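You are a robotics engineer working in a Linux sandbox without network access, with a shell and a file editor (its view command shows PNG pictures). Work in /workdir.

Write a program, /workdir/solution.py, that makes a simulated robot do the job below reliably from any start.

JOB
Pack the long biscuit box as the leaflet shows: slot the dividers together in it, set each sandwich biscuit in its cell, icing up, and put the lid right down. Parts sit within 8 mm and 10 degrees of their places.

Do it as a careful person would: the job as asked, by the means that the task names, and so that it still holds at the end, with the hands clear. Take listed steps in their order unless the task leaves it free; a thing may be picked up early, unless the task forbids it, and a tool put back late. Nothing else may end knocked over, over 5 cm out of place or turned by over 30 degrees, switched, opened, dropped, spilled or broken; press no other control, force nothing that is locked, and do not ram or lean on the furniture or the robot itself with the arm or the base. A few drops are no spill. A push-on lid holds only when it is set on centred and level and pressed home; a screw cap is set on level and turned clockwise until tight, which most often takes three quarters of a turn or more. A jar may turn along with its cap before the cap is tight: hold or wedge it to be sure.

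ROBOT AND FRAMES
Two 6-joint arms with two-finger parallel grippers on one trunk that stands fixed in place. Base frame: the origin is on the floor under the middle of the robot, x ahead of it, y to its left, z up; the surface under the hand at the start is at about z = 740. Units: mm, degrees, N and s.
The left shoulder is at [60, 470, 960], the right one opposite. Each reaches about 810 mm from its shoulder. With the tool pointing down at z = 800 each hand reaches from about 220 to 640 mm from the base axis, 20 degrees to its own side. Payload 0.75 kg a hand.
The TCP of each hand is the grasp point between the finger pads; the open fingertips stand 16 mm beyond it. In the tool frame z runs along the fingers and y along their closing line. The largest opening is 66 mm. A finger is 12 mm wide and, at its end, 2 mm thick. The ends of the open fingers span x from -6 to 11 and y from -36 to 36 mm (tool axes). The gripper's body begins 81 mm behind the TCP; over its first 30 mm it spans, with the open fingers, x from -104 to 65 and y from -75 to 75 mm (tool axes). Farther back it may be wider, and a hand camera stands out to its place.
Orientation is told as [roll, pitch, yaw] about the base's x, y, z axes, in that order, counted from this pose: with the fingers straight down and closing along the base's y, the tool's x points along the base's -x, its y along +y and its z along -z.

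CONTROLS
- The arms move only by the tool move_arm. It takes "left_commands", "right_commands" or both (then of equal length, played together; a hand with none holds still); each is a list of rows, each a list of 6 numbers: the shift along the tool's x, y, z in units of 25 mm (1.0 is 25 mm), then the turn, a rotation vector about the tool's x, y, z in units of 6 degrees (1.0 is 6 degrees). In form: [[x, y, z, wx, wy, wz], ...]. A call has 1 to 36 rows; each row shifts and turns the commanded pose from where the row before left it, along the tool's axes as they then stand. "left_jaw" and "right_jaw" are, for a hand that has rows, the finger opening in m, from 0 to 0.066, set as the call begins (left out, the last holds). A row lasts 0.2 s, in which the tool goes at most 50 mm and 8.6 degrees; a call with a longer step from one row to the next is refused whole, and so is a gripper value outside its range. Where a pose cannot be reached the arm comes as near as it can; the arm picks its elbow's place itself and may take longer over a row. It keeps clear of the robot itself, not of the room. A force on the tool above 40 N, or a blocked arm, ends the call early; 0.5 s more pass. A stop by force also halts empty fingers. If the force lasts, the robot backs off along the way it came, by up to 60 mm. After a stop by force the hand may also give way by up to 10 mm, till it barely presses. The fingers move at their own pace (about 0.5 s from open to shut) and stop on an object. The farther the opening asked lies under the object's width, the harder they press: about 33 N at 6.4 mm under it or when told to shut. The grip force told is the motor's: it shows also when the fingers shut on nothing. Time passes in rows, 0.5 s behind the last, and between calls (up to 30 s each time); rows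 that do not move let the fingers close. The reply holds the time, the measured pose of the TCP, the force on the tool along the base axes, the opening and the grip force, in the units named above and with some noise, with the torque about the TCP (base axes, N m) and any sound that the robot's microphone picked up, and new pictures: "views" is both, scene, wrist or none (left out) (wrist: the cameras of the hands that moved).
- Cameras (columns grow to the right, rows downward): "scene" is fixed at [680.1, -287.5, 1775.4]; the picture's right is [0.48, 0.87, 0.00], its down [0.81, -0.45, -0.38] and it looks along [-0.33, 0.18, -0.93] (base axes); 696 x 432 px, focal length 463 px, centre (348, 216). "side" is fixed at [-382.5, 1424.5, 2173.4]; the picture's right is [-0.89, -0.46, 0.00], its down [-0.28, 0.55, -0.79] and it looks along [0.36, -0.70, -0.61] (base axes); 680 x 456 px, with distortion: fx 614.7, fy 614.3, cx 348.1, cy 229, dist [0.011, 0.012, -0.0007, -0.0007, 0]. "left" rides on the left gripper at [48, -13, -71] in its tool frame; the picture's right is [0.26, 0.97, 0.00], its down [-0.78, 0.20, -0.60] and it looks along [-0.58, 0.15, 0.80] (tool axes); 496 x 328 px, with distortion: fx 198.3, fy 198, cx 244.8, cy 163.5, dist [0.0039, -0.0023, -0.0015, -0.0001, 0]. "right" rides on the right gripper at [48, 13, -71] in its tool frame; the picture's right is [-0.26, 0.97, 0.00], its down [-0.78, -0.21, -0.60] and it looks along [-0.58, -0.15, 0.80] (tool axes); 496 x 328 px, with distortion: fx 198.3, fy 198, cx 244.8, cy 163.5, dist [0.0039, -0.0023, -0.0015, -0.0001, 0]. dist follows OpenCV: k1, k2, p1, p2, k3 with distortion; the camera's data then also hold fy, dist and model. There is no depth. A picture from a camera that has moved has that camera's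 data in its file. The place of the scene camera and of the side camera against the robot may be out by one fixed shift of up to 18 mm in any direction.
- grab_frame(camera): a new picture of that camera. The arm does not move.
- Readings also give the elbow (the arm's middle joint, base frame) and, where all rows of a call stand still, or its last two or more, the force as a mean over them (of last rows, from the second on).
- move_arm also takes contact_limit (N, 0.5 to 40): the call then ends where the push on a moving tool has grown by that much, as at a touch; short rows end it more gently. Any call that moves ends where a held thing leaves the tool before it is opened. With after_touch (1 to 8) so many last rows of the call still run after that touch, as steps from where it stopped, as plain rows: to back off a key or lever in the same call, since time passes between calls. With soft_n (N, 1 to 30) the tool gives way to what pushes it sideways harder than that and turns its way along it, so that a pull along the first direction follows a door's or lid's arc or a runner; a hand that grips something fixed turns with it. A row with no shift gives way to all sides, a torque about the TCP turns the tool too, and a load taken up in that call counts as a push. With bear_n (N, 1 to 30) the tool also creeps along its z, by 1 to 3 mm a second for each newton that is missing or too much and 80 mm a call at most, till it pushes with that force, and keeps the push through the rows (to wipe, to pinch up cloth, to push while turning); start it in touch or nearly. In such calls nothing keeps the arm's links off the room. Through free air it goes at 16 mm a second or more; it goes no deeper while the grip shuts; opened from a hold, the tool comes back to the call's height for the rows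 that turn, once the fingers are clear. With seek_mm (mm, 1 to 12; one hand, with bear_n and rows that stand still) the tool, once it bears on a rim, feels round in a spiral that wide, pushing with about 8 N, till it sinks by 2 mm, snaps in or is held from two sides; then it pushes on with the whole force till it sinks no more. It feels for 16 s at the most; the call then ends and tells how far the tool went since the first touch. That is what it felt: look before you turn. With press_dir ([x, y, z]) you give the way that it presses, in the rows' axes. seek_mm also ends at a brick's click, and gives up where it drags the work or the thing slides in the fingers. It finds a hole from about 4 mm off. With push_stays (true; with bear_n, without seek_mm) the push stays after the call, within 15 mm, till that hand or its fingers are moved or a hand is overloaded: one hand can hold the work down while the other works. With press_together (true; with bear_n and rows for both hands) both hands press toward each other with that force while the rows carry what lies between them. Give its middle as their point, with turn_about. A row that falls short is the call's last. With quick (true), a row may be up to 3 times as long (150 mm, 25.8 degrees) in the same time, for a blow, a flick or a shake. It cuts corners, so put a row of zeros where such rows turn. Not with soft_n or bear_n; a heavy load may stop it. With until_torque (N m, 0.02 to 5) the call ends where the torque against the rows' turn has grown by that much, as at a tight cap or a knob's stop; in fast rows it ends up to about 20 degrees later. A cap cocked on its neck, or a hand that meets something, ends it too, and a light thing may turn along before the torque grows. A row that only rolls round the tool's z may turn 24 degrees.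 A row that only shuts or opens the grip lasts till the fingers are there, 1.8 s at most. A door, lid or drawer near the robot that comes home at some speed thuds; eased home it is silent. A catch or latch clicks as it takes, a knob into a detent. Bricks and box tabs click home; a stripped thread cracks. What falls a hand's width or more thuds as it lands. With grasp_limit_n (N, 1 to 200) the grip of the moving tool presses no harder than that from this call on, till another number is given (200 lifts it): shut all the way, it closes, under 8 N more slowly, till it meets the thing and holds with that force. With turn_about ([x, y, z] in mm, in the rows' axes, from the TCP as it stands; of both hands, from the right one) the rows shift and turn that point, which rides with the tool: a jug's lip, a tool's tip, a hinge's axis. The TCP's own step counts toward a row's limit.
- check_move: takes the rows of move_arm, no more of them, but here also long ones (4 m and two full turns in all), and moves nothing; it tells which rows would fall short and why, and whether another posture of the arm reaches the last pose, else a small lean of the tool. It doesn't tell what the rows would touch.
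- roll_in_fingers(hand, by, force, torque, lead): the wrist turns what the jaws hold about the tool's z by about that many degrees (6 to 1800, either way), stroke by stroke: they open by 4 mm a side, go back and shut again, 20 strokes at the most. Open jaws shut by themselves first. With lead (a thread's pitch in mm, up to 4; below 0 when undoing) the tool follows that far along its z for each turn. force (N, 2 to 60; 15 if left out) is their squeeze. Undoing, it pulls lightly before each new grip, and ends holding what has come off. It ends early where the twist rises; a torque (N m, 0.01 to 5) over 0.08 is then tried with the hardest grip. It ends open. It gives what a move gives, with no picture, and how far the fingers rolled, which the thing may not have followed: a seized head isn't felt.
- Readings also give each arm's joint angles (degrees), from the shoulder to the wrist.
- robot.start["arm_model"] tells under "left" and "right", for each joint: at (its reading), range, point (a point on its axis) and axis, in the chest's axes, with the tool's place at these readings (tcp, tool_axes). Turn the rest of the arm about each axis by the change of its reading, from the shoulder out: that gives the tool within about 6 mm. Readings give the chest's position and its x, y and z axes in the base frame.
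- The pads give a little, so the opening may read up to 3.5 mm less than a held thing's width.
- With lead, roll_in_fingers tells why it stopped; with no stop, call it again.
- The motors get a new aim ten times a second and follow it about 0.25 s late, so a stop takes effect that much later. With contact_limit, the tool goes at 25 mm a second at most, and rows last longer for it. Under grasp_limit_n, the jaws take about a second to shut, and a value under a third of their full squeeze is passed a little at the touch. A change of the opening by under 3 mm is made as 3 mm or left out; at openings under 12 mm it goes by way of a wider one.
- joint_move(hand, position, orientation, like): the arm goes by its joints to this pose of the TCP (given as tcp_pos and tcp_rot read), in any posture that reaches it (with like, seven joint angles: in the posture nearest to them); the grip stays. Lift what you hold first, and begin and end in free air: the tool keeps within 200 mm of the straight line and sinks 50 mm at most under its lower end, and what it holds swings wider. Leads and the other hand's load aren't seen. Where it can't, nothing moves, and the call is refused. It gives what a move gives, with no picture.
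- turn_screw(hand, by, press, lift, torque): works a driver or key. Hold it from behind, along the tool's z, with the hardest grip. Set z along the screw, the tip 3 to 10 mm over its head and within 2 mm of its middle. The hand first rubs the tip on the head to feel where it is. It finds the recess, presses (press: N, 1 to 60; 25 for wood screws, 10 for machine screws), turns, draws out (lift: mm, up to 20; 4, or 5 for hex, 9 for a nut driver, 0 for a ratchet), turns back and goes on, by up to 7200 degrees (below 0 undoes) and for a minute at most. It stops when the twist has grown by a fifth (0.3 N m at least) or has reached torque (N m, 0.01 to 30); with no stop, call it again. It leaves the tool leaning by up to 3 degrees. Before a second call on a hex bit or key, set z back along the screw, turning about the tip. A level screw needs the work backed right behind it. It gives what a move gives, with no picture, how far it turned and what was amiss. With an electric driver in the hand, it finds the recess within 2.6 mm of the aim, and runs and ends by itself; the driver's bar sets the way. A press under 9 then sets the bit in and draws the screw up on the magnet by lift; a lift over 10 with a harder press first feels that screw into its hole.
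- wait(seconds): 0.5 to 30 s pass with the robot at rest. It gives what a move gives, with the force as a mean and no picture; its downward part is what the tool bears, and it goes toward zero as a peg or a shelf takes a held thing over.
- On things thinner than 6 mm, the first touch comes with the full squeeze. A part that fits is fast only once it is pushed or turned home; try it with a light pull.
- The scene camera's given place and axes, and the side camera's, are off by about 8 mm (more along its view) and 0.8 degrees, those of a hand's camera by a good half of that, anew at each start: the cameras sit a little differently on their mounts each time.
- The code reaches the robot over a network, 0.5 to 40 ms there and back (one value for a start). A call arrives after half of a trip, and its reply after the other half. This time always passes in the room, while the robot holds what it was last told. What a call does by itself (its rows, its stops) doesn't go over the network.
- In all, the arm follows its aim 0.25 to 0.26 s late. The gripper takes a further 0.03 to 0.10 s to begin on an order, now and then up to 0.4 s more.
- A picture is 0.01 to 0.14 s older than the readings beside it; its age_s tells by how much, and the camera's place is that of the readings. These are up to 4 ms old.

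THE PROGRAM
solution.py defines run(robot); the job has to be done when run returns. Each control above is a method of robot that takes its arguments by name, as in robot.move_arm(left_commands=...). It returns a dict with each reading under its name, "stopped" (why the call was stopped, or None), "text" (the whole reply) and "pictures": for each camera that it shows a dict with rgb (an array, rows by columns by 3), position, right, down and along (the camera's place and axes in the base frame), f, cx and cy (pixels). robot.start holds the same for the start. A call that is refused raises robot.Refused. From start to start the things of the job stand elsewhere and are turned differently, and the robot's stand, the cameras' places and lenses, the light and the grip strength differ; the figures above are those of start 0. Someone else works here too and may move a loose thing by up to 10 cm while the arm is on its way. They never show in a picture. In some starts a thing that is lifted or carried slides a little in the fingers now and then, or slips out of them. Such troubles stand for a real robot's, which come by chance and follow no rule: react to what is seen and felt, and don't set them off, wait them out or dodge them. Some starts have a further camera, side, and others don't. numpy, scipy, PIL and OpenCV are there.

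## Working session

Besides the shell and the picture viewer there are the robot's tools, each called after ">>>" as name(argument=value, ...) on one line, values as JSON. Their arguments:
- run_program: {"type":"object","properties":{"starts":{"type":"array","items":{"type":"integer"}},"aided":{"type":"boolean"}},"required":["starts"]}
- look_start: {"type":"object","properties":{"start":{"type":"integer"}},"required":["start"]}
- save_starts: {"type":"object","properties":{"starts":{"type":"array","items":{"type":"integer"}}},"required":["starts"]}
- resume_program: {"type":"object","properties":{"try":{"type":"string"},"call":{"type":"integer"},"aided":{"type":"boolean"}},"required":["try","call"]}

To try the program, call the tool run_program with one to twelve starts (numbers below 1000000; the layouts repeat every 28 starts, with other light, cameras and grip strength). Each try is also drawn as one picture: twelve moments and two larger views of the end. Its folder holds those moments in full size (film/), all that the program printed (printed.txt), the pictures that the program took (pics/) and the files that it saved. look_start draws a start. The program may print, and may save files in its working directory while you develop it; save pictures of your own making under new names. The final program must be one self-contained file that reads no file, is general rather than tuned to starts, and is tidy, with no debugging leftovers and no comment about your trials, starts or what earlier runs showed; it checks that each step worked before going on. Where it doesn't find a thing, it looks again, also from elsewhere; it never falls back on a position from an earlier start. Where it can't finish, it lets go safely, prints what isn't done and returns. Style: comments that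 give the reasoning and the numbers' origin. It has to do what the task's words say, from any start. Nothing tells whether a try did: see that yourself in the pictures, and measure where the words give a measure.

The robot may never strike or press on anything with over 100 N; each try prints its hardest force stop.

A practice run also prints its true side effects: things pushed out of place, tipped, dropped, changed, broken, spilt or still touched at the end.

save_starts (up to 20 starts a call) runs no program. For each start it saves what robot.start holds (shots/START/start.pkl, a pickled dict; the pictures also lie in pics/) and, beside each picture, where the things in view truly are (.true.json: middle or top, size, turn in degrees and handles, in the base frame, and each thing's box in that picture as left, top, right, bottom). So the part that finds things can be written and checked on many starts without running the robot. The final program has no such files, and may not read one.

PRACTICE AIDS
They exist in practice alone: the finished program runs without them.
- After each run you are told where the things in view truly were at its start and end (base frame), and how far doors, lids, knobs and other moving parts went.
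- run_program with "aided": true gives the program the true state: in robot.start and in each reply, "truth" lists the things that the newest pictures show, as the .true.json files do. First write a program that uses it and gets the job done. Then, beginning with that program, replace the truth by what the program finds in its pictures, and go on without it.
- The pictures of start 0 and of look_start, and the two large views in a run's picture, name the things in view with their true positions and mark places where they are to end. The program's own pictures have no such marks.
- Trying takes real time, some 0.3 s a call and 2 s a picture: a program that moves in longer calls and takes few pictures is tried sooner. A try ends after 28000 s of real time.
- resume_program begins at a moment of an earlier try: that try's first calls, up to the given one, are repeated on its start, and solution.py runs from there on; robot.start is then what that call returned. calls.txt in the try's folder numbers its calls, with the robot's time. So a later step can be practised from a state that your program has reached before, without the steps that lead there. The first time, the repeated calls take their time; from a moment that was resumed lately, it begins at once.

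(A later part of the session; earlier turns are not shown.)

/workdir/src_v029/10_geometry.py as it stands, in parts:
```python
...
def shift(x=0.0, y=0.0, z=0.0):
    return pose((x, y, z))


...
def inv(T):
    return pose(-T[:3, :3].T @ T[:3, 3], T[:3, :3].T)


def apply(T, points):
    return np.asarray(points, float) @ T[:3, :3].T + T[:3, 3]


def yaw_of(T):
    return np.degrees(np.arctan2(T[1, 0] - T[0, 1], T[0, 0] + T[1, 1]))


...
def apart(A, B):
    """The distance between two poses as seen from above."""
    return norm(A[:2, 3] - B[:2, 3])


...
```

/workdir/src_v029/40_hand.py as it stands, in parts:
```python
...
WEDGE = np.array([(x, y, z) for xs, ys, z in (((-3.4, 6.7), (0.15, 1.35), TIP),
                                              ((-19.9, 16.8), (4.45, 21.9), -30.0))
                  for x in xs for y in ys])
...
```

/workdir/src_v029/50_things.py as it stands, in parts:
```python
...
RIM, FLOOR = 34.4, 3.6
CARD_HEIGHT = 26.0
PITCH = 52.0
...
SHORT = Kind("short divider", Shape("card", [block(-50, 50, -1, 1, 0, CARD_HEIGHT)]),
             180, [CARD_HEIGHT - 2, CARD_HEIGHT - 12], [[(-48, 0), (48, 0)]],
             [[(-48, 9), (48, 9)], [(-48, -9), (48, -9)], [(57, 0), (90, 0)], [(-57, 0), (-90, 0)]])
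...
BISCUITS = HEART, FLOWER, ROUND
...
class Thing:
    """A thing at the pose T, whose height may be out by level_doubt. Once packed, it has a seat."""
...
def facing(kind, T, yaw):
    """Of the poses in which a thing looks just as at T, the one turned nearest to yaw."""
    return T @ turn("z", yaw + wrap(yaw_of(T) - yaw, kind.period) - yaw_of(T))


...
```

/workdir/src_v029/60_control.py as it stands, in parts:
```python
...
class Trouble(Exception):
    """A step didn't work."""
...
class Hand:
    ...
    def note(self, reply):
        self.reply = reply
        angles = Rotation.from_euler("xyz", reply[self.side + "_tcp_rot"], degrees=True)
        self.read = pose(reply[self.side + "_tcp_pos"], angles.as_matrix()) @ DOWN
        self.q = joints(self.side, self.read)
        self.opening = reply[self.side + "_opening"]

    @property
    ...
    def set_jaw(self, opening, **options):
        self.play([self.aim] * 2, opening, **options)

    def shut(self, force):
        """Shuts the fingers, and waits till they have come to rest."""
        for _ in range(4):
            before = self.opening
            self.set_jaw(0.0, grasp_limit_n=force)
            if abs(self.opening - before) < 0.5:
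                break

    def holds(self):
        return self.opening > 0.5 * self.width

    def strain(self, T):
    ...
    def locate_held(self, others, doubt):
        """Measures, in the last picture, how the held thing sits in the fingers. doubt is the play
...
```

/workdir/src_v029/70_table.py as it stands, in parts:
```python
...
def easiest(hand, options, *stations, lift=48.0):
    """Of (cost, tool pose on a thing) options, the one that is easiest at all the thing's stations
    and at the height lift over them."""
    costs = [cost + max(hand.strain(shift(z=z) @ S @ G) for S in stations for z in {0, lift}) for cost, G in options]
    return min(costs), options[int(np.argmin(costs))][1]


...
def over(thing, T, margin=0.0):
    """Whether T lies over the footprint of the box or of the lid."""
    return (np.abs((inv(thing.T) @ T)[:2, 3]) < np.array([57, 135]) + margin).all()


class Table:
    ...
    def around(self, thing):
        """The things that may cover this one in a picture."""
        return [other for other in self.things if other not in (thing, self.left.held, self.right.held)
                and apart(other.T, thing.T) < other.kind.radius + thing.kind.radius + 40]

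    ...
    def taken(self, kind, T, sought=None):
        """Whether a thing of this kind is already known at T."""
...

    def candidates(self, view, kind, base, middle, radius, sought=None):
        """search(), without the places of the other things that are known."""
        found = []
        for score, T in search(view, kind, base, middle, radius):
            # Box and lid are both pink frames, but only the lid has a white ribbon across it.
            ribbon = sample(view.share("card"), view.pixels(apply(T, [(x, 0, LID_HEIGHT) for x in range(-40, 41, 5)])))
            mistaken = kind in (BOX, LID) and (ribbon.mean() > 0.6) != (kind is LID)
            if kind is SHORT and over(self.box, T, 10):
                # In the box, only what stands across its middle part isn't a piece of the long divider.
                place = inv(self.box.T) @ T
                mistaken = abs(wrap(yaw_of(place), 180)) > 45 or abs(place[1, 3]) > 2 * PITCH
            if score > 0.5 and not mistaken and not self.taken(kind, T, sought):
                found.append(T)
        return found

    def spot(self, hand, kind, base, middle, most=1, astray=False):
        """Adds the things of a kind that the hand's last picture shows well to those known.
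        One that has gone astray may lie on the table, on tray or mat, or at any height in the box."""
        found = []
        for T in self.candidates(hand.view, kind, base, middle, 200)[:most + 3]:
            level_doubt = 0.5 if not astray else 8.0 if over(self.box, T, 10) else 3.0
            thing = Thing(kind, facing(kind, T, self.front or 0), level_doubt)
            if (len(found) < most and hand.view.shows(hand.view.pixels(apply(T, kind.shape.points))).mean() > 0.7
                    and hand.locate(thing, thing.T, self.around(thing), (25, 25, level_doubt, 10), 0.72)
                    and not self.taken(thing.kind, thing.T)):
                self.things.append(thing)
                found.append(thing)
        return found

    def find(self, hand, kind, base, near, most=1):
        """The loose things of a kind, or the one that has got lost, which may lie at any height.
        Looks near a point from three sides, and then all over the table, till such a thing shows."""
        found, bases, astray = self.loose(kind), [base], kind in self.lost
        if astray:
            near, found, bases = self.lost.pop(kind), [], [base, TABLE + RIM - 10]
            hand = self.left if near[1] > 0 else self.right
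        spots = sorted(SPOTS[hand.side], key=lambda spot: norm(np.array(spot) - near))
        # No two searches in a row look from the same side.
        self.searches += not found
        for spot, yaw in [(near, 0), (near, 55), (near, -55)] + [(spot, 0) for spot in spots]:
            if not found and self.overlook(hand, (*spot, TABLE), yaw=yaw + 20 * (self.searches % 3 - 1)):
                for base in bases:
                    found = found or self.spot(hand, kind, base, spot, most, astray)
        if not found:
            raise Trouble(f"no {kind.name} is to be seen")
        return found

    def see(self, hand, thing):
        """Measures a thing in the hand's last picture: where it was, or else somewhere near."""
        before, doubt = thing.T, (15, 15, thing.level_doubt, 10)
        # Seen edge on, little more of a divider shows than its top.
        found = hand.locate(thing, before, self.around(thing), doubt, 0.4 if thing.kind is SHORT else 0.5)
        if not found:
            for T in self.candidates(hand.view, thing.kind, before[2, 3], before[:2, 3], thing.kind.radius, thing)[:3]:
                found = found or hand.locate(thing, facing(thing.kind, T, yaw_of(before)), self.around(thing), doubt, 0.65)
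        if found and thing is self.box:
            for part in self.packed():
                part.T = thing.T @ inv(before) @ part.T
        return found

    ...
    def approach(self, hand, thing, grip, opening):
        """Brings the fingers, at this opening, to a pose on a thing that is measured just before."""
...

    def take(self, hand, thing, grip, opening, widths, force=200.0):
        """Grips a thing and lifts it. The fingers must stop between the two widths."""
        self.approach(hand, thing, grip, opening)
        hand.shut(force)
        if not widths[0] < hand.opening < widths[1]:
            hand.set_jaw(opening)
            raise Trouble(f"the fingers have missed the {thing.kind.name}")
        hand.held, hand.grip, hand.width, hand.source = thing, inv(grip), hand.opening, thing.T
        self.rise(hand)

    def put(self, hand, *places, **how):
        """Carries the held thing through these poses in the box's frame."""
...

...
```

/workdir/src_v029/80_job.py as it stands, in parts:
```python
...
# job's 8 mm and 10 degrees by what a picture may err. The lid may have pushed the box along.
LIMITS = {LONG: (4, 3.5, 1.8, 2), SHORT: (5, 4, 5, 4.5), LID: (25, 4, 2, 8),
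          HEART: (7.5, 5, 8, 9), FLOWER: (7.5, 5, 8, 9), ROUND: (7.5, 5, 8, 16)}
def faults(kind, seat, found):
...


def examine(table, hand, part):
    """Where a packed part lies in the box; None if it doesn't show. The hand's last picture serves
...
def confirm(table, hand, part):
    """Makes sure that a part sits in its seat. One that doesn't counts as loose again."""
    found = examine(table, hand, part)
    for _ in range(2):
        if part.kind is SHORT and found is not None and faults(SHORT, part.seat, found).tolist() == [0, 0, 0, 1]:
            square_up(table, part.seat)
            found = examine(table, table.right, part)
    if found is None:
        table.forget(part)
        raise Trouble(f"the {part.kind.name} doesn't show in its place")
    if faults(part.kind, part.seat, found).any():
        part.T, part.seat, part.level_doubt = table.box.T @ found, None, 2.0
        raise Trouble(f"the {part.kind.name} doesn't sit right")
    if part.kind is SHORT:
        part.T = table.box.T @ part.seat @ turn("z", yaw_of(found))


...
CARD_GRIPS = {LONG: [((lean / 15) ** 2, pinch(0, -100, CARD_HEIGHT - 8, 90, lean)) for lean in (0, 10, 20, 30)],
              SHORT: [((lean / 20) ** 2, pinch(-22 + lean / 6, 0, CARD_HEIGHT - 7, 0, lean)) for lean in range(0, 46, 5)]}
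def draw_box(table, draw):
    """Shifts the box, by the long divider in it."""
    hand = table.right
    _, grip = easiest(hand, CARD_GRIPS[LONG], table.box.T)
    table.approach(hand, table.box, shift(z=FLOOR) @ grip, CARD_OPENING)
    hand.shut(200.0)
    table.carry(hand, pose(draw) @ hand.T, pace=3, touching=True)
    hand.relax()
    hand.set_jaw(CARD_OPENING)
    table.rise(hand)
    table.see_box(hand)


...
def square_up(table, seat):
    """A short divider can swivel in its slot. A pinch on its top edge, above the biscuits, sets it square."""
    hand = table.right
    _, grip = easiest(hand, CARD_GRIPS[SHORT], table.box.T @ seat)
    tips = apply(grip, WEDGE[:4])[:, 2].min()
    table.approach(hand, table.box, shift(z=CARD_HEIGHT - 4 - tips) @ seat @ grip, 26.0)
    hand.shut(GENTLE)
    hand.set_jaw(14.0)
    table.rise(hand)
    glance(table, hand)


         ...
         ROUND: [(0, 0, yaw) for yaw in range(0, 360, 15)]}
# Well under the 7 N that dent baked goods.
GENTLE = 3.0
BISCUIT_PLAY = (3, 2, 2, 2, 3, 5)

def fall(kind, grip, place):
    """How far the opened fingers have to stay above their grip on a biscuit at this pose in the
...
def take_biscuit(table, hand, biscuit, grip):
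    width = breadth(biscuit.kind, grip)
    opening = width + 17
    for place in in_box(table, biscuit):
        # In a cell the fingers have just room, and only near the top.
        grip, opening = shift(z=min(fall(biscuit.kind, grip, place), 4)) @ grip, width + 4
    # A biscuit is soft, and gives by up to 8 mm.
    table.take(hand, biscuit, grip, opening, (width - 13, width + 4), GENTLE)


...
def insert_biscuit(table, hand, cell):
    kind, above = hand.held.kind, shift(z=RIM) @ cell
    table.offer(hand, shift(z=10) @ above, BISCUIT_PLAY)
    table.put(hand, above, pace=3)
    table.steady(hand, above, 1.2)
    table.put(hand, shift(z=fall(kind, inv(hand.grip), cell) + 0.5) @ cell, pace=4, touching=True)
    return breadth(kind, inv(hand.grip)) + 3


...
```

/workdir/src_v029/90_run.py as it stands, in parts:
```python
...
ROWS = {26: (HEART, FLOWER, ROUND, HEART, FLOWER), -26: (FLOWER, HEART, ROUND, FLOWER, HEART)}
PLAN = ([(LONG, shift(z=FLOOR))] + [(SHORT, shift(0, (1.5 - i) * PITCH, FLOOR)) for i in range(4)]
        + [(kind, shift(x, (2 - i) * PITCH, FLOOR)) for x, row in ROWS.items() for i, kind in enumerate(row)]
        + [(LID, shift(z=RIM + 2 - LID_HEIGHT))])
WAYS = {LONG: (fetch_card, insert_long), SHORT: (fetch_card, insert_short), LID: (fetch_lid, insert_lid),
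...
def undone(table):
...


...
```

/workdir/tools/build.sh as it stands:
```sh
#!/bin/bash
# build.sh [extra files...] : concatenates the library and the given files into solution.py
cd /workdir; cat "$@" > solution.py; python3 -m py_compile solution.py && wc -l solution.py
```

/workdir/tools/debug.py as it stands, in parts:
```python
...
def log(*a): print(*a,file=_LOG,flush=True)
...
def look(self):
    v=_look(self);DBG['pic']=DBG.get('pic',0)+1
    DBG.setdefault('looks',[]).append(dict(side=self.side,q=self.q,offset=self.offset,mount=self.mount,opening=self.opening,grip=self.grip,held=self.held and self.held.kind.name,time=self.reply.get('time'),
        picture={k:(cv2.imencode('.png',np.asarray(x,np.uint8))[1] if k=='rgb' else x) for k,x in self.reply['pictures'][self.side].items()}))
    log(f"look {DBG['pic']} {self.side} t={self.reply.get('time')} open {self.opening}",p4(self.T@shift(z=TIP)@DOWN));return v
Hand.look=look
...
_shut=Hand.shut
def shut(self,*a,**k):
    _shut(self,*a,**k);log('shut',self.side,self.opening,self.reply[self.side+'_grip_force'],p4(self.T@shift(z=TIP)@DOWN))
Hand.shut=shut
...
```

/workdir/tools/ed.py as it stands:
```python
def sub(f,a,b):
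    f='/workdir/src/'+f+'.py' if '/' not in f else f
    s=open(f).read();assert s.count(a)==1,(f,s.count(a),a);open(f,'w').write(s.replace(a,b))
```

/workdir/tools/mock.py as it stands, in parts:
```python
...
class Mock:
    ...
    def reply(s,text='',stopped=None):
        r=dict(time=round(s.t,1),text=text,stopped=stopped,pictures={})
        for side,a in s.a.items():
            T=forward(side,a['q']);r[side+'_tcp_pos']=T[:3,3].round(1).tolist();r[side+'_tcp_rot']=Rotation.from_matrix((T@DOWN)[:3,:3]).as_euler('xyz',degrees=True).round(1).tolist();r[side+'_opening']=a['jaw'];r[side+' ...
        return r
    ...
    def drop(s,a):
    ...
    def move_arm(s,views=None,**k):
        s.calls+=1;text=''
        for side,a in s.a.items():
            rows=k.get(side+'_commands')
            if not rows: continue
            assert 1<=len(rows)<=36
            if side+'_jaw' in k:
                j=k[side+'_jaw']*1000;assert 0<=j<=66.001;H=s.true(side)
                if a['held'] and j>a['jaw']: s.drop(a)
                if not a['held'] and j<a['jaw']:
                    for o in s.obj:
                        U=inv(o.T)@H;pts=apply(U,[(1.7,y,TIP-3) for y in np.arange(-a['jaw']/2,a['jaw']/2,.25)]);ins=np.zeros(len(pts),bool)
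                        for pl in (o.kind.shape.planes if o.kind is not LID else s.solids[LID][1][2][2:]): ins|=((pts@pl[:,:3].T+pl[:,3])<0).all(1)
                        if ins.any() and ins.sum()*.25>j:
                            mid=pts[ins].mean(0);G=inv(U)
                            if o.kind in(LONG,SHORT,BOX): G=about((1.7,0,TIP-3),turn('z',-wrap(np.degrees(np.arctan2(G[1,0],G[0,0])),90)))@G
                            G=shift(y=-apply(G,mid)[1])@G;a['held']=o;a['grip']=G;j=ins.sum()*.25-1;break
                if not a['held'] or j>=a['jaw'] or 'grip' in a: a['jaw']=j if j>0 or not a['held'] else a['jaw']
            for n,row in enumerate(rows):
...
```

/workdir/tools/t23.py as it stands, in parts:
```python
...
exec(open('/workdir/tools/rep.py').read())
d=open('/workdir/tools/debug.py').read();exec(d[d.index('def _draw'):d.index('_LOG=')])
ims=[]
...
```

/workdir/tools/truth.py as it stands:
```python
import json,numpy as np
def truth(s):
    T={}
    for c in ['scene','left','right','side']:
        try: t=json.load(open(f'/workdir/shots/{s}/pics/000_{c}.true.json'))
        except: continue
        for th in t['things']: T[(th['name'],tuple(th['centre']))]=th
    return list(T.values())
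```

```bash
cd /workdir && cat > /tmp/e1.py <<'E'
exec(open('/workdir/tools/ed.py').read())
# gentle grip
sub('60_control','''        self.opening = reply[self.side + "_opening"]
''','''        self.opening, self.squeeze = reply[self.side + "_opening"], reply[self.side + "_grip_force"]
''')
sub('60_control','''    def shut(self, force):
        """Shuts the fingers, and waits till they have come to rest."""
        for _ in range(4):
            before = self.opening
            self.set_jaw(0.0, grasp_limit_n=force)
            if abs(self.opening - before) < 0.5:
                break

    def holds(self):
        return self.opening > 0.5 * self.width
''','''    def shut(self, force=200.0, stops=(0.0,)):
        """Shuts the fingers to one of the stops after the other, till they rest and press."""
        for stop in stops:
            for _ in range(4):
                before = self.opening
                self.set_jaw(stop, grasp_limit_n=force)
                if abs(self.opening - before) < 0.5:
                    break
            if self.squeeze > 1.6:
                break

    def holds(self):
        """Empty fingers shut further or, if they are at a stop, cease to press."""
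        return self.opening > 0.5 * self.width and self.squeeze > 0.6
''')
sub('70_table','''    def take(self, hand, thing, grip, opening, widths, force=200.0):
        """Grips a thing and lifts it. The fingers must stop between the two widths."""
        self.approach(hand, thing, grip, opening)
        hand.shut(force)
        if not widths[0] < hand.opening < widths[1]:''','''    def take(self, hand, thing, grip, opening, widths, *how):
        """Grips a thing and lifts it. The fingers must come to press between the two widths."""
        self.approach(hand, thing, grip, opening)
        hand.shut(*how)
        if not (widths[0] < hand.opening < widths[1] and hand.squeeze > 1):''')
sub('80_job','''    hand.shut(200.0)
''','''    hand.shut()
''')
sub('80_job','''# Well under the 7 N that dent baked goods.
GENTLE = 3.0
''','''# Under the 7 N that dent baked goods.
GENTLE = 4.5
''')
sub('80_job','''    # A biscuit is soft, and gives by up to 8 mm.
    table.take(hand, biscuit, grip, opening, (width - 13, width + 4), GENTLE)
''','''    # Shut all the way, the fingers would overshoot their limit at the touch. A biscuit gives by
    # 1 mm for each newton, so they are sent to stops just under its width instead.
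    table.take(hand, biscuit, grip, opening, (width - 11, width + 4), GENTLE, width - np.array([3.6, 6.7, 9.8]))
''')
# thresholds
sub('70_table','''            if score > 0.5 and not mistaken and not self.taken(kind, T, sought):''','''            # Till the arms are calibrated, a picture is laid flat at a wrong slant and matches less well.
            if score > (0.5 if self.box else 0.3) and not mistaken and not self.taken(kind, T, sought):''')
sub('70_table','''            thing = Thing(kind, facing(kind, T, self.front or 0), level_doubt)
            if (len(found)''','''            thing = Thing(kind, facing(kind, T, self.front or 0), level_doubt)
            # The shaded foot of a short divider may blend into the mat.
            least = 0.56 if kind is SHORT else 0.72
            if (len(found)''')
sub('70_table','''(25, 25, level_doubt, 10), 0.72)''','''(25, 25, level_doubt, 10), least)''')
sub('70_table','''        if found and thing is self.box:
            for part''','''        # A fit may slip by one flute of a round biscuit.
        thing.T = facing(thing.kind, thing.T, yaw_of(before))
        if found and thing is self.box:
            for part''')
# never a second part on one that has got lost in the box
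sub('70_table','''        if not found:
            raise Trouble(f"no {kind.name} is to be seen")''','''        if not found:
            if astray and over(self.box, shift(*near)):
                # Nothing may be packed on top of it.
                self.lost[kind] = near
            raise Trouble(f"no {kind.name} is to be seen")''')
# swivel
sub('80_job','SHORT: (5, 4, 5, 4.5)','SHORT: (5, 4, 5, 7.5)')
sub('80_job','''    found = examine(table, hand, part)
    for _ in range(2):
        if part.kind is SHORT and found is not None and faults(SHORT, part.seat, found).tolist() == [0, 0, 0, 1]:
''','''    found = examine(table, hand, part)
    # A swivelled divider narrows the cells beside it, which matters till they are filled.
    swivel = 4.5 if any(kind in BISCUITS and apart(seat, part.seat) < PITCH for kind, seat in undone(table)) else 7.5
    for _ in range(2 if part.kind is SHORT else 0):
        if found is not None and not faults(SHORT, part.seat, found)[:3].any() and abs(yaw_of(found)) > swivel:
''')
sub('80_job','''    _, grip = easiest(hand, CARD_GRIPS[SHORT], table.box.T @ seat)
    tips = apply(grip, WEDGE[:4])[:, 2].min()
    table.approach(hand, table.box, shift(z=CARD_HEIGHT - 4 - tips) @ seat @ grip, 26.0)
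    hand.shut(GENTLE)
    hand.set_jaw(14.0)
''','''    _, grip = easiest(hand, CARD_GRIPS[SHORT], table.box.T @ seat)
    # Near the cells' corners the biscuits leave room for the fingertips.
    x, _, z = apply(grip, WEDGE[:4]).T
    table.approach(hand, table.box, shift(-14 - x.mean(), 0, CARD_HEIGHT - 4 - z.min()) @ seat @ grip, 17.0)
    hand.shut()
    hand.set_jaw(14.0)
''')
# tabs
sub('90_run','''        + [(kind, shift(x, (2 - i) * PITCH, FLOOR)) for x, row in ROWS.items() for i, kind in enumerate(row)]
''','''        + [(kind, shift(x, (2 - i) * PITCH + TABS.get((x, i), 0), FLOOR))
           for x, row in ROWS.items() for i, kind in enumerate(row)]
''')
sub('90_run','''PLAN = (''','''# The long divider's bent ends take 3 mm off two of the corner cells, which shifts their middles.
TABS = {(26, 4): 1.5, (-26, 0): -1.5}
PLAN = (''')
# data gathering: a look at the bottom
sub('80_job','''    table.put(hand, shift(z=fall(kind, inv(hand.grip), cell) + 0.5) @ cell, pace=4, touching=True)
''','''    table.put(hand, shift(z=fall(kind, inv(hand.grip), cell) + 0.5) @ cell, pace=4, touching=True)
    _g = hand.grip; hand.look(); log("BOTTOM"); hand.locate_held(table.around(hand.held), BISCUIT_PLAY); hand.grip = _g #DBG
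''')
sub('/workdir/tools/mock.py',"r[side+'_grip_force']=5.","r[side+'_grip_force']=3. if a['held'] or a['jaw']<.5 else 0.")
sub('/workdir/tools/debug.py',"def shut(self,*a,**k):\n    _shut(self,*a,**k);log('shut',self.side,self.opening,self.reply[self.side+'_grip_force'],","def shut(self,*a,**k):\n    _shut(self,*a,**k);log('shut',self.side,self.opening,self.reply[self.side+'_grip_force'],a,")
sub('/workdir/tools/debug.py',"open {self.opening}\"","open {self.opening} sq {self.squeeze}\"")
E
python3 /tmp/e1.py && tools/build.sh src/*.py tools/debug.py && (python3 tools/mock.py 3 & python3 tools/mock.py 18; wait)
```

```text
1638 solution.py
Trouble: the heart doesn't sit right.
MOCK release heart from 15.8
MOCK release round biscuit from 14.7
Trouble: the round biscuit doesn't sit right.
Trouble: the round biscuit doesn't sit right.
Trouble: the round biscuit doesn't sit right.
Trouble: the round biscuit doesn't sit right.
Trouble: the round biscuit doesn't sit right.
Trouble: the round biscuit doesn't sit right.
Not done. Still to be packed: round biscuit, heart, flower, flower, heart, round biscuit, flower, heart, lid.
mock 18: t=472 calls=337 pics=88 real=56 lo(1,-0,-0) sh(-1,77,0) sh(1,-81,0) sh(-1,-29,0) sh(-1,24,0) he- fl- ro(36,-3,1) he- fl- fl- he(31,100,-3) ro- fl(33,48,-1) he- li-
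MOCK release round biscuit from 14.2
MOCK release flower from 14.6
The box is packed and its lid is down.
mock 3: t=640 calls=422 pics=100 real=64 lo(0,-1,0) sh(-1,77,0) sh(0,-79,-0) sh(0,-27,-0) sh(-1,25,-0) he(26,-53,-0) fl(26,-97,1) ro(32,-6,-1) he(-20,-109,3) fl(33,48,-2) fl(-21,-51,2) he(-27,52,-1) ro(-20,-6,-0) fl(-27,102,0) he(26,103,0) li(-0,-2,0)
```

```bash
cd /workdir && grep 'shut\|IN BOX\|MEASURED\|genexpr' runs/mock18/log.txt | sed -n '60,100p' | cut -c1-150
```

```text
   MEASURED heart [-6.8 -3.3 -2.8] yaw -2.78 tilt 0.67 -0.24
shut left 30.856232635286254 3.0 (4.5, array([30.86, 27.76, 24.66])) [461.8 79.6 756.5] yaw -47.41 tilt 0.57 -6.59
   fit 130 <genexpr> heart m29 s0.58 pic 44 [-0.01 -0.64 -0.63 -0.02 -0.39 -1.1 ]
   fit 131 <genexpr> heart m37 s0.77 pic 44 [ 3.05 -0.17 -5.41 -2.37  6.43 -1.49]
   IN BOX heart [30.7 104.3 52.4] yaw 0.87 tilt 6.15 2.57
   fit 133 <genexpr> heart m27 s0.53 pic 45 [ 0.28 -0.   -0.75 -0.44 -0.44 -0.25]
   fit 134 <genexpr> heart m27 s0.59 pic 45 [ 1.66 -0.91 -4.47  2.13 -0.26  1.58]
   IN BOX heart [25.3 104.8 48.0] yaw 0.23 tilt 0.05 -0.53
   fit 136 <genexpr> heart m27 s0.79 pic 46 [ 0.32 -0.03  0.09 -0.31  1.01 -0.34]
   fit 137 <genexpr> heart m26 s0.79 pic 46 [ 1.49  0.19 -0.82 -0.96  3.64 -0.23]
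   MEASURED heart [3.8 -2.9 0.4] yaw -3.06 tilt 0.54 0.49
   MEASURED short divider [-1.9 -0.9 -0.7] yaw -0.14 tilt -0.61 -0.24
shut left 30.866726489272608 3.0 (4.5, array([30.87, 27.77, 24.67])) [445.6 247.5 755.1] yaw -31.44 tilt 0.02 -13.76
   fit 148 <genexpr> flower m39 s0.68 pic 49 [-0.66  0.1  -0.77 -0.26  0.36  0.18]
   fit 149 <genexpr> flower m44 s0.96 pic 49 [ 3.29 -0.83 -6.97 -1.56  5.73 -0.62]
   IN BOX flower [24.1 56.5 50.1] yaw 0.96 tilt 4.26 4.07
   fit 151 <genexpr> flower m44 s0.92 pic 50 [ 0.51 -0.12 -0.35 -0.09  0.5   0.22]
   fit 152 <genexpr> flower m44 s0.98 pic 50 [ 1.94 -0.38 -2.18 -0.44  2.24 -0.43]
   IN BOX flower [25.0 51.9 49.4] yaw -0.43 tilt 0.04 -0.42
   fit 156 <genexpr> flower m44 s0.92 pic 51 [ 0.33 -0.07 -0.38 -0.13  0.4   0.02]
   fit 157 <genexpr> flower m44 s0.96 pic 51 [ 1.37 -0.25 -1.7  -0.39  1.62 -0.48]
   MEASURED flower [6.2 -2.7 -0.5] yaw -0.84 tilt 0.07 -0.10
   MEASURED short divider [-0.9 -0.6 -0.6] yaw -0.39 tilt -0.64 -0.20
   MEASURED short divider [-1.8 -0.2 -0.4] yaw 0.44 tilt 0.05 0.18
shut left 33.35044820405469 3.0 (4.5, array([33.35, 30.25, 27.15])) [577.7 241.4 756.2] yaw -46.53 tilt -0.08 -20.87
   fit 172 <genexpr> round biscuit m40 s0.75 pic 54 [ 1.55 -0.38 -0.55 -0.32  1.7   0.79]
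   fit 173 <genexpr> round biscuit m49 s0.98 pic 54 [ 4.89 -1.1  -6.04 -1.12  5.58 -0.78]
   IN BOX round biscuit [22.3 3.9 48.7] yaw 0.69 tilt 4.60 2.92
   fit 177 <genexpr> round biscuit m49 s0.98 pic 55 [ 0.62 -0.11 -0.56 -0.12  0.49 -0.13]
   fit 178 <genexpr> round biscuit m49 s0.98 pic 55 [ 0.84 -0.16 -0.86 -0.1   0.74 -0.08]
   IN BOX round biscuit [25.0 1.1 47.8] yaw -0.05 tilt 0.37 -0.03
   fit 182 <genexpr> round biscuit m49 s0.98 pic 56 [ 0.2  -0.04 -0.21  0.03  0.21  0.04]
   fit 183 <genexpr> round biscuit m49 s0.98 pic 56 [ 0.29 -0.08 -0.33  0.07  0.3   0.13]
   MEASURED round biscuit [7.2 -5.1 -0.1] yaw -1.06 tilt 0.19 -0.48
   MEASURED round biscuit [6.2 -4.4 0.4] yaw -0.56 tilt 0.31 1.52
shut right 34.21156462353381 3.0 (4.5, array([34.21, 31.11, 28.01])) [472.3 -31.2 759.1] yaw 29.03 tilt 1.07 -12.55
   fit 195 <genexpr> round biscuit m36 s0.61 pic 60 [-1.51  0.53 -1.24  0.68  0.18 -0.96]
   fit 196 <genexpr> round biscuit m53 s1.00 pic 60 [ 2.26  1.07 -7.96  2.75  5.8  -0.11]
   IN BOX round biscuit [20.6 -5.1 55.0] yaw -1.22 tilt -5.40 2.84
   fit 198 <genexpr> round biscuit m53 s1.00 pic 61 [ 0.91  0.24 -1.04  0.19  1.09  0.  ]
   fit 199 <genexpr> round biscuit m53 s1.00 pic 61 [ 1.57  0.31 -1.96  0.32  1.9   0.43]
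```

```bash
cd /workdir && python3 - <<'E'
exec(open('/workdir/tools/ed.py').read())
sub('/workdir/tools/mock.py',"                if a['held'] and j>a['jaw']: s.drop(a)\n","                if a['held'] and j>a['jaw']: s.drop(a)\n                if a['held']: j=a['jaw']\n")
E
(python3 tools/mock.py 9 & python3 tools/mock.py 18; wait)
```

```text
MOCK release heart from 15.1
The box is packed and its lid is down.
mock 9: t=757 calls=472 pics=104 real=65 lo(-0,-1,0) sh(-1,27,0) sh(-0,-77,0) sh(1,-25,0) sh(1,79,0) he(-28,54,-1) fl(26,-101,-0) ro(27,1,-0) he(26,-52,0) fl(27,52,0) fl(-29,-53,-0) he(29,107,0) ro(-27,2,-1) fl(-26,102,-1) he(-27,-103,-1) li(-3,-1,2)
MOCK release heart from 17.7
The box is packed and its lid is down.
mock 18: t=651 calls=422 pics=98 real=66 lo(1,-0,-0) sh(-1,77,0) sh(1,-81,0) sh(-1,-29,0) sh(-1,24,0) he(-25,-109,1) fl(25,-102,0) ro(29,-4,-0) he(32,-55,-0) fl(-24,-58,0) fl(-26,99,-1) he(25,103,-0) ro(-26,-3,-0) fl(26,50,-0) he(-27,51,-1) li(0,-2,0)
```

>>> run_program(starts=[92,94,113,115])

```text
start 92: the program ran to its end; ended at 1136 s after 602 calls; force stops 0; side effects: gb flower1 broken; gb round2 broken; gb heart3 broken; gb flower8 broken; picture: runs/030_start92/film.png
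truly, at the start (base frame, mm): long biscuit box middle [372.0, -60.0, 757.0], turned -85.0 degrees; long divider middle [315.0, -402.0, 759.0], turned 93.0 degrees; short divider middle [495.0, -292.0, 759.0], turned 7.0 degrees; short divider middle [501.0, -342.0, 759.0], turned 7.0 degrees; short divider middle [507.0, -392.0, 759.0], turned 7.0 degrees; short divider middle [512.0, -441.0, 759.0], turned 7.0 degrees; heart sandwich biscuit middle [410.0, 176.0, 754.0], turned -76.0 degrees; flower sandwich biscuit middle [313.0, 287.0, 754.0], turned -76.0 degrees; round sandwich biscuit middle [522.0, 273.0, 754.0], turned -76.0 degrees; heart sandwich biscuit middle [377.0, 304.0, 754.0], turned -76.0 degrees; flower sandwich biscuit middle [474.0, 192.0, 754.0], turned -76.0 degrees; flower sandwich biscuit middle [330.0, 223.0, 754.0], turned -76.0 degrees; heart sandwich biscuit middle [441.0, 320.0, 754.0], turned -76.0 degrees; round sandwich biscuit middle [538.0, 209.0, 754.0], turned -76.0 degrees; flower sandwich biscuit middle [394.0, 240.0, 754.0], turned -76.0 degrees; heart sandwich biscuit middle [346.0, 159.0, 754.0], turned -76.0 degrees
truly, at the end (base frame, mm): long biscuit box middle [374.0, -61.0, 757.0], turned -84.0 degrees; long divider middle [375.0, -61.0, 757.0], turned 96.0 degrees; short divider middle [378.0, -87.0, 757.0], turned 6.0 degrees; short divider middle [383.0, -139.0, 757.0], turned 5.0 degrees; short divider middle [372.0, -35.0, 757.0], turned 5.0 degrees; short divider middle [367.0, 17.0, 757.0], turned 7.0 degrees; heart sandwich biscuit middle [342.0, -8.0, 754.0], turned -82.0 degrees; flower sandwich biscuit middle [397.0, -5.0, 754.0], turned -85.0 degrees; round sandwich biscuit middle [349.0, -63.0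, 754.0], turned -84.0 degrees; heart sandwich biscuit middle [388.0, 48.0, 754.0], turned -86.0 degrees; flower sandwich biscuit middle [353.0, -115.0, 754.0], turned -84.0 degrees; flower sandwich biscuit middle [338.0, 42.0, 754.0], turned -84.0 degrees; heart sandwich biscuit middle [405.0, -107.0, 754.0], turned -81.0 degrees; round sandwich biscuit middle [402.0, -57.0, 754.0], turned -84.0 degrees; flower sandwich biscuit middle [412.0, -160.0, 754.0], turned -86.0 degrees; heart sandwich biscuit middle [358.0, -166.0, 754.0], turned -83.0 degrees
Trouble: the flower isn't where it was.
Trouble: the lid doesn't go down.
The box is packed and its lid is down.

start 94: the program ran to its end; ended at 670 s after 373 calls; force stops 0; side effects: gb round2 broken; gb heart6 broken; picture: runs/030_start94/film.png
truly, at the start (base frame, mm): long biscuit box middle [375.0, -110.0, 757.0], turned -105.0 degrees; long divider middle [368.0, -447.0, 759.0], turned -84.0 degrees; short divider middle [489.0, -359.0, 759.0], turned 6.0 degrees; short divider middle [494.0, -408.0, 759.0], turned 6.0 degrees; short divider middle [500.0, -458.0, 759.0], turned 6.0 degrees; short divider middle [505.0, -508.0, 759.0], turned 6.0 degrees; heart sandwich biscuit middle [377.0, 120.0, 754.0], turned -89.0 degrees; flower sandwich biscuit middle [309.0, 250.0, 754.0], turned -89.0 degrees; round sandwich biscuit middle [508.0, 188.0, 754.0], turned -89.0 degrees; heart sandwich biscuit middle [375.0, 252.0, 754.0], turned -89.0 degrees; flower sandwich biscuit middle [443.0, 121.0, 754.0], turned -89.0 degrees; flower sandwich biscuit middle [310.0, 184.0, 754.0], turned -89.0 degrees; heart sandwich biscuit middle [441.0, 253.0, 754.0], turned -89.0 degrees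; round sandwich biscuit middle [509.0, 122.0, 754.0], turned -89.0 degrees; flower sandwich biscuit middle [376.0, 185.0, 754.0], turned -89.0 degrees; heart sandwich biscuit middle [311.0, 118.0, 754.0], turned -89.0 degrees
truly, at the end (base frame, mm): long biscuit box middle [378.0, -103.0, 757.0], turned -105.0 degrees; long divider middle [377.0, -103.0, 757.0], turned 75.0 degrees; short divider middle [356.0, -179.0, 757.0], turned -15.0 degrees; short divider middle [370.0, -128.0, 757.0], turned -15.0 degrees; short divider middle [398.0, -28.0, 757.0], turned -15.0 degrees; short divider middle [384.0, -78.0, 757.0], turned -15.0 degrees; heart sandwich biscuit middle [377.0, 120.0, 754.0], turned -89.0 degrees; flower sandwich biscuit middle [309.0, 250.0, 754.0], turned -89.0 degrees; round sandwich biscuit middle [402.0, -113.0, 754.0], turned -105.0 degrees; heart sandwich biscuit middle [375.0, 252.0, 754.0], turned -89.0 degrees; flower sandwich biscuit middle [417.0, -61.0, 754.0], turned -106.0 degrees; flower sandwich biscuit middle [310.0, 184.0, 754.0], turned -89.0 degrees; heart sandwich biscuit middle [252.0, -27.0, 750.0], turned -66.0 degrees; round sandwich biscuit middle [509.0, 122.0, 754.0], turned -89.0 degrees; flower sandwich biscuit middle [376.0, 185.0, 754.0], turned -89.0 degrees; heart sandwich biscuit middle [431.0, -13.0, 754.0], turned -105.0 degrees
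Trouble: the heart has slipped out of the fingers.
Trouble: the flower isn't where it was.
Trouble: the fingers have missed the heart.
Trouble: the heart isn't where it was.
Trouble: the heart isn't where it was.
Trouble: the heart isn't where it was.
Trouble: the heart isn't where it was.
Trouble: there is no room on the table to hand a biscuit over.
Not done. Still to be packed: heart, flower, flower, heart, round biscuit, flower, heart, lid.

start 113: the program ran to its end; ended at 941 s after 519 calls; force stops 0; side effects: none; picture: runs/030_start113/film.png
truly, at the start (base frame, mm): long biscuit box middle [410.0, -16.0, 757.0], turned -71.0 degrees; long divider middle [389.0, -333.0, 759.0], turned -101.0 degrees; short divider middle [531.0, -284.0, 759.0], turned -11.0 degrees; short divider middle [521.0, -333.0, 759.0], turned -11.0 degrees; short divider middle [512.0, -382.0, 759.0], turned -11.0 degrees; short divider middle [502.0, -431.0, 759.0], turned -11.0 degrees; heart sandwich biscuit middle [460.0, 229.0, 754.0], turned -90.0 degrees; flower sandwich biscuit middle [395.0, 361.0, 754.0], turned -90.0 degrees; round sandwich biscuit middle [592.0, 294.0, 754.0], turned -90.0 degrees; heart sandwich biscuit middle [461.0, 361.0, 754.0], turned -90.0 degrees; flower sandwich biscuit middle [526.0, 228.0, 754.0], turned -90.0 degrees; flower sandwich biscuit middle [394.0, 295.0, 754.0], turned -90.0 degrees; heart sandwich biscuit middle [527.0, 361.0, 754.0], turned -90.0 degrees; round sandwich biscuit middle [592.0, 228.0, 754.0], turned -90.0 degrees; flower sandwich biscuit middle [460.0, 295.0, 754.0], turned -90.0 degrees; heart sandwich biscuit middle [394.0, 229.0, 754.0], turned -90.0 degrees
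truly, at the end (base frame, mm): long biscuit box middle [413.0, -10.0, 757.0], turned -69.0 degrees; long divider middle [413.0, -10.0, 757.0], turned -69.0 degrees; short divider middle [385.0, 63.0, 757.0], turned 22.0 degrees; short divider middle [441.0, -83.0, 757.0], turned 20.0 degrees; short divider middle [404.0, 15.0, 757.0], turned 21.0 degrees; short divider middle [422.0, -35.0, 757.0], turned 24.0 degrees; heart sandwich biscuit middle [370.0, 29.0, 754.0], turned -69.0 degrees; flower sandwich biscuit middle [417.0, 49.0, 754.0], turned -70.0 degrees; round sandwich biscuit middle [439.0, 0.0, 754.0], turned -68.0 degrees; heart sandwich biscuit middle [400.0, 95.0, 754.0], turned -69.0 degrees; flower sandwich biscuit middle [408.0, -68.0, 754.0], turned -68.0 degrees; flower sandwich biscuit middle [352.0, 78.0, 754.0], turned -69.0 degrees; heart sandwich biscuit middle [457.0, -48.0, 754.0], turned -68.0 degrees; round sandwich biscuit middle [391.0, -21.0, 754.0], turned -69.0 degrees; flower sandwich biscuit middle [473.0, -97.0, 754.0], turned -69.0 degrees; heart sandwich biscuit middle [423.0, -119.0, 754.0], turned -68.0 degrees
The box is packed and its lid is down.

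start 115: the program ran to its end; ended at 947 s after 537 calls; force stops 0; side effects: gb heart0 broken; gb flower1 broken; gb round2 broken; gb heart3 broken; gb flower4 broken; gb heart6 broken; picture: runs/030_start115/film.png
truly, at the start (base frame, mm): long biscuit box middle [392.0, -104.0, 757.0], turned -89.0 degrees; long divider middle [340.0, -449.0, 759.0], turned -76.0 degrees; short divider middle [448.0, -345.0, 759.0], turned 14.0 degrees; short divider middle [460.0, -394.0, 759.0], turned 14.0 degrees; short divider middle [472.0, -443.0, 759.0], turned 14.0 degrees; short divider middle [484.0, -491.0, 759.0], turned 14.0 degrees; heart sandwich biscuit middle [388.0, 105.0, 754.0], turned -86.0 degrees; flower sandwich biscuit middle [312.0, 232.0, 754.0], turned -86.0 degrees; round sandwich biscuit middle [515.0, 181.0, 754.0], turned -86.0 degrees; heart sandwich biscuit middle [378.0, 237.0, 754.0], turned -86.0 degrees; flower sandwich biscuit middle [454.0, 110.0, 754.0], turned -86.0 degrees; flower sandwich biscuit middle [317.0, 166.0, 754.0], turned -86.0 degrees; heart sandwich biscuit middle [444.0, 242.0, 754.0], turned -86.0 degrees; round sandwich biscuit middle [519.0, 115.0, 754.0], turned -86.0 degrees; flower sandwich biscuit middle [383.0, 171.0, 754.0], turned -86.0 degrees; heart sandwich biscuit middle [322.0, 101.0, 754.0], turned -86.0 degrees
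truly, at the end (base frame, mm): long biscuit box middle [398.0, -99.0, 757.0], turned -89.0 degrees; long divider middle [397.0, -99.0, 757.0], turned 91.0 degrees; short divider middle [398.0, -176.0, 757.0], turned 0.0 degrees; short divider middle [397.0, -125.0, 757.0], turned -2.0 degrees; short divider middle [397.0, -73.0, 757.0], turned 1.0 degrees; short divider middle [396.0, -20.0, 757.0], turned 2.0 degrees; heart sandwich biscuit middle [424.0, -149.0, 754.0], turned -91.0 degrees; flower sandwich biscuit middle [424.0, -202.0, 754.0], turned -90.0 degrees; round sandwich biscuit middle [424.0, -98.0, 754.0], turned -89.0 degrees; heart sandwich biscuit middle [372.0, -202.0, 754.0], turned -88.0 degrees; flower sandwich biscuit middle [423.0, -46.0, 754.0], turned -91.0 degrees; flower sandwich biscuit middle [374.0, -148.0, 754.0], turned -89.0 degrees; heart sandwich biscuit middle [372.0, -51.0, 754.0], turned -90.0 degrees; round sandwich biscuit middle [374.0, -100.0, 754.0], turned -89.0 degrees; flower sandwich biscuit middle [370.0, 4.0, 754.0], turned -89.0 degrees; heart sandwich biscuit middle [425.0, 9.0, 754.0], turned -91.0 degrees
Trouble: the flower isn't where it was.
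The box is packed and its lid is down.
```

```bash
cd /workdir; for r in 030_start92 030_start94 030_start113 030_start115; do echo $r; grep '^shut' runs/$r/log.txt | grep array | sed 's/shut \(.\)[a-z]* \([0-9.]*\) \([0-9.]*\) (4.5, array(\[\([0-9. ]*\),.*/\1:\2\/\3@\4/' | tr '\n' ' '; echo; done; grep -n 'TROUBLE\|^shut\|SOUND\|STOPPED' runs/030_start94/log.txt | cut -c1-170
```

```text
030_start92
l:25.6/1.2@31.75 l:28.3/2.4@30.87 l:29.8/2.6@33.35 l:29.4/2.7@30.86 r:32.7/2.1@34.37 l:27.6/2.9@30.87 r:31.0/1.8@30.87 l:29.8/3.7@30.87 l:30.2/3.5@30.86 l:30.6/1.8@33.35 l:30.0/3.2@30.87 l:31.9/1.9@31.75 r:29.6/2.6@30.86 
030_start94
r:32.5/2.2@31.75 r:29.8/2.3@31.75 l:31.6/2.0@30.87 l:29.1/2.1@33.35 l:26.9/2.2@30.86 r:28.1/0.2@34.37 
030_start113
l:30.6/3.1@31.75 l:29.7/3.7@30.87 l:32.9/2.1@33.35 l:31.5/2.7@30.86 l:31.8/3.0@30.87 r:31.4/1.7@30.87 l:31.9/2.5@30.87 l:31.2/1.7@30.86 l:31.8/3.5@33.35 l:29.6/2.8@30.87 l:30.2/3.8@30.86 r:31.6/1.8@30.86 
030_start115
r:32.1/1.9@31.75 l:27.6/2.7@30.87 l:28.9/1.1@33.35 r:29.1/2.9@31.75 l:28.9/2.3@30.87 r:29.1/4.5@30.87 l:31.5/2.2@30.87 l:27.9/3.6@30.86 l:28.3/2.6@34.21 l:30.2/3.8@30.87 r:31.2/2.1@30.87 l:28.5/3.3@30.86 r:29.1/2.3@30.86 
92:shut right 0.9 32.7 () [363.9 -348.2 759.8] yaw -82.36 tilt 0.06 -0.10
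140:shut right 0.9 32.7 () [489.1 -455.3 759.5] yaw 7.45 tilt 0.12 0.12
193:shut right 0.9 33.0 () [498.0 -505.5 761.1] yaw 7.68 tilt -0.09 -0.16
232:shut right 0.9 33.0 () [486.5 -405.4 761.2] yaw 7.55 tilt 0.04 -0.10
270:shut right 0.9 32.8 () [478.8 -355.4 760.2] yaw 7.62 tilt 0.11 -0.03
345:shut right 32.5 2.2 (4.5, array([31.75, 28.65, 25.55])) [311.3 116.3 757.2] yaw 47.38 tilt 0.24 -21.23
346:PLAY STOPPED stopped in row 5 (right hand): the held thing left the tool; the commanded pose is now the measured one []
348:TROUBLE the heart has slipped out of the fingers
365:PLAY STOPPED stopped in row 2 (right hand): the held thing left the tool; the commanded pose is now the measured one []
366:shut right 29.8 2.3 (4.5, array([31.75, 28.65, 25.55])) [309.8 111.9 751.4] yaw 44.61 tilt -0.48 -20.15
418:shut right 0.9 32.9 () [388.8 -21.6 766.0] yaw -13.86 tilt 0.20 -5.08
432:TROUBLE the flower isn't where it was
447:shut left 31.6 2.0 (4.5, array([30.87, 27.77, 24.67])) [433.1 188.9 758.7] yaw -27.61 tilt -0.04 -21.18
486:PLAY STOPPED stopped in row 1 (left hand): the held thing left the tool; the commanded pose is now the measured one []
487:PLAY STOPPED stopped in row 2 (left hand): the held thing left the tool; the commanded pose is now the measured one []
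488:shut left 29.1 2.1 (4.5, array([33.35, 30.25, 27.15])) [508.2 190.3 755.6] yaw -44.39 tilt 0.18 -27.50
546:PLAY STOPPED stopped in row 2 (left hand): the held thing left the tool; the commanded pose is now the measured one []
547:PLAY STOPPED stopped in row 2 (left hand): the held thing left the tool; the commanded pose is now the measured one []
548:shut left 26.9 2.2 (4.5, array([30.86, 27.76, 24.66])) [441.2 257.9 754.7] yaw -41.38 tilt 0.07 0.47
563:shut right 28.1 0.2 (4.5, array([34.37, 31.27, 28.17])) [275.6 -22.8 748.0] yaw -3.54 tilt -0.20 0.22
564:TROUBLE the fingers have missed the heart
570:TROUBLE the heart isn't where it was
581:TROUBLE the heart isn't where it was
630:TROUBLE the heart isn't where it was
714:TROUBLE the heart isn't where it was
753:TROUBLE there is no room on the table to hand a biscuit over
```

```bash
cd /workdir && n=$(grep -n '^shut.*array' runs/030_start115/log.txt | sed -n 2p | cut -d: -f1); sed -n "$((n-9)),$((n+8))p" runs/030_start115/log.txt | cut -c1-170; grep '^look' runs/030_start115/log.txt | awk '$6>20 && $6<40 {printf "%s/%s ", $6, $8}'; echo; ls runs/030_start115 | head
```

```text
      mv l by [2.23 3.31 1.17] err [-1.72  0.37 -0.72] str 453 sag [ 0.42 -1.13 -0.91  0.02  0.1  -0.16]
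      mv l by [ 1.72 -0.37  0.72] err [-1.82  1.7  -1.33] str 453 sag [ 0.42 -1.13 -0.97  0.05  0.01 -0.18]
      mv l by [ 1.82 -1.7   1.33] err [ 1.51 -1.13  1.04] str 453 sag [ 0.44 -1.13 -0.93 -0.09  0.07 -0.04]
      mv l by [-1.51  1.13 -1.04] err [-0.57  1.6  -1.82] str 453 sag [ 0.44 -1.18 -0.96 -0.2   0.03  0.09]
      mv l by [ 0.57 -1.6   1.82] err [ 1.23 -2.98  2.1 ] str 453 sag [ 0.45 -1.16 -0.89 -0.09  0.13  0.1 ]
      mv l by [ -1.23   2.98 -18.1 ] err [-1.57 -0.49  0.08] str 452 sag [ 0.45 -1.16 -0.89 -0.09  0.13  0.1 ]
      mv l by [ 1.57  0.49 -0.08] err [ 0.01 -0.49  0.79] str 452 sag [ 0.46 -1.14 -0.88 -0.06  0.12  0.03]
PLAY STOPPED stopped in row 2 (left hand): the held thing left the tool; the commanded pose is now the measured one []
PLAY STOPPED stopped in row 2 (left hand): the held thing left the tool; the commanded pose is now the measured one []
shut left 27.6 2.7 (4.5, array([30.87, 27.77, 24.67])) [452.1 117.4 758.2] yaw -25.36 tilt -0.01 -21.04
      mv l by [ 0.    0.   43.58] err [-2.    1.03 -2.7 ] str 455 sag [ 0.46 -1.14 -0.88 -0.06  0.12  0.03]
      mv l by [ -21.77 -163.26    2.4 ] err [-0.6   1.49 -4.22] str 565 sag [ 0.42 -1.26 -0.84  0.07  0.04  0.01]
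look 42 left t=355.6 open 27.6 sq 2.8 [428.6 -44.7 799.3] yaw -28.24 tilt -0.30 -20.71
   fit 107 <genexpr> flower m48 s0.80 pic 42 [ 0.04 -0.5   2.7  -0.55  2.57 -0.7 ]
   fit 108 <genexpr> flower m58 s0.97 pic 42 [-1.23  0.11  5.23 -1.19  0.77 -0.64]
   fit 109 locate box m143 s0.96 pic 42 
      -> box [401.2 -94.8 740.1] yaw 0.79 tilt 0.00 0.00 off [ 1.3  -0.06 -0.08 -0.69  2.2  -2.87]
   IN BOX flower [30.4 49.6 42.1] yaw 1.56 tilt 1.09 -0.10
32.1/1.8 32.1/2.0 27.6/2.8 27.6/2.8 27.6/3.3 28.6/2.5 28.5/2.5 29.1/2.6 29.1/2.5 28.9/1.8 29.1/4.3 29.1/4.1 29.1/4.4 31.5/2.4 31.5/2.0 27.9/3.4 27.9/3.1 28.3/2.1 28.3/2.4 30.2/3.7 31.2/2.6 31.2/2.4 28.5/3.0 29.1/2.4 29.1/2.1 
calls.txt
dbg.pkl
film
film.png
log.txt
pics
printed.txt
solution.py
```

```bash
cd /workdir && cp solution.py /tmp/sol030.py; grep '^look 41 ' runs/030_start115/log.txt; awk '$2>332 && $2<356' runs/030_start115/calls.txt | tr '\n' ';'
```

```text
look 41 left t=323.9 open 66.0 sq 0.1 [448.8 116.1 785.8] yaw -25.19 tilt 0.03 -20.69
186 332.1 s move_arm;187 334.2 s move_arm;188 336.1 s move_arm;189 338.2 s move_arm;190 340.6 s move_arm;191 342.7 s move_arm;192 345.4 s move_arm;193 346.3 s move_arm;194 347.2 s move_arm;195 348.1 s move_arm;196 349.5 s move_arm;197 350.4 s move_arm;198 352.5 s move_arm;199 354.9 s move_arm;200 355.6 s move_arm;
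```

```bash
cd /workdir && cat > solution.py <<'E'
def run(robot):
    Z=[[0]*6]
    def jaw(side,mm,lim,n=3):
        out=[]
        for i in range(n):
            k={side+'_commands':Z}
            if i==0: k[side+'_jaw']=mm/1000;k['grasp_limit_n']=lim
            r=robot.move_arm(**k);out.append(f"{r['time']-T[0]:.1f}:{r[side+'_opening']}/{r[side+'_grip_force']}{'!' if r['stopped'] else ''}");T[0]=r['time']
        print(side[0],mm,lim,' '.join(out))
    T=[robot.start['time']]
    for lim in (200,4.5):
        jaw('right',52,lim,2);jaw('right',31,lim);jaw('right',27.9,lim);jaw('right',24.8,lim);jaw('right',38,lim)
    for lim in (1,2,3,6):
        jaw('right',52,200,2);jaw('right',0,lim,5)
    for lim in (1,1.5,2,3):
        jaw('left',40,200,2);jaw('left',0,lim,6)
    jaw('left',50,200,2)
E
```

```text
(no output)
```

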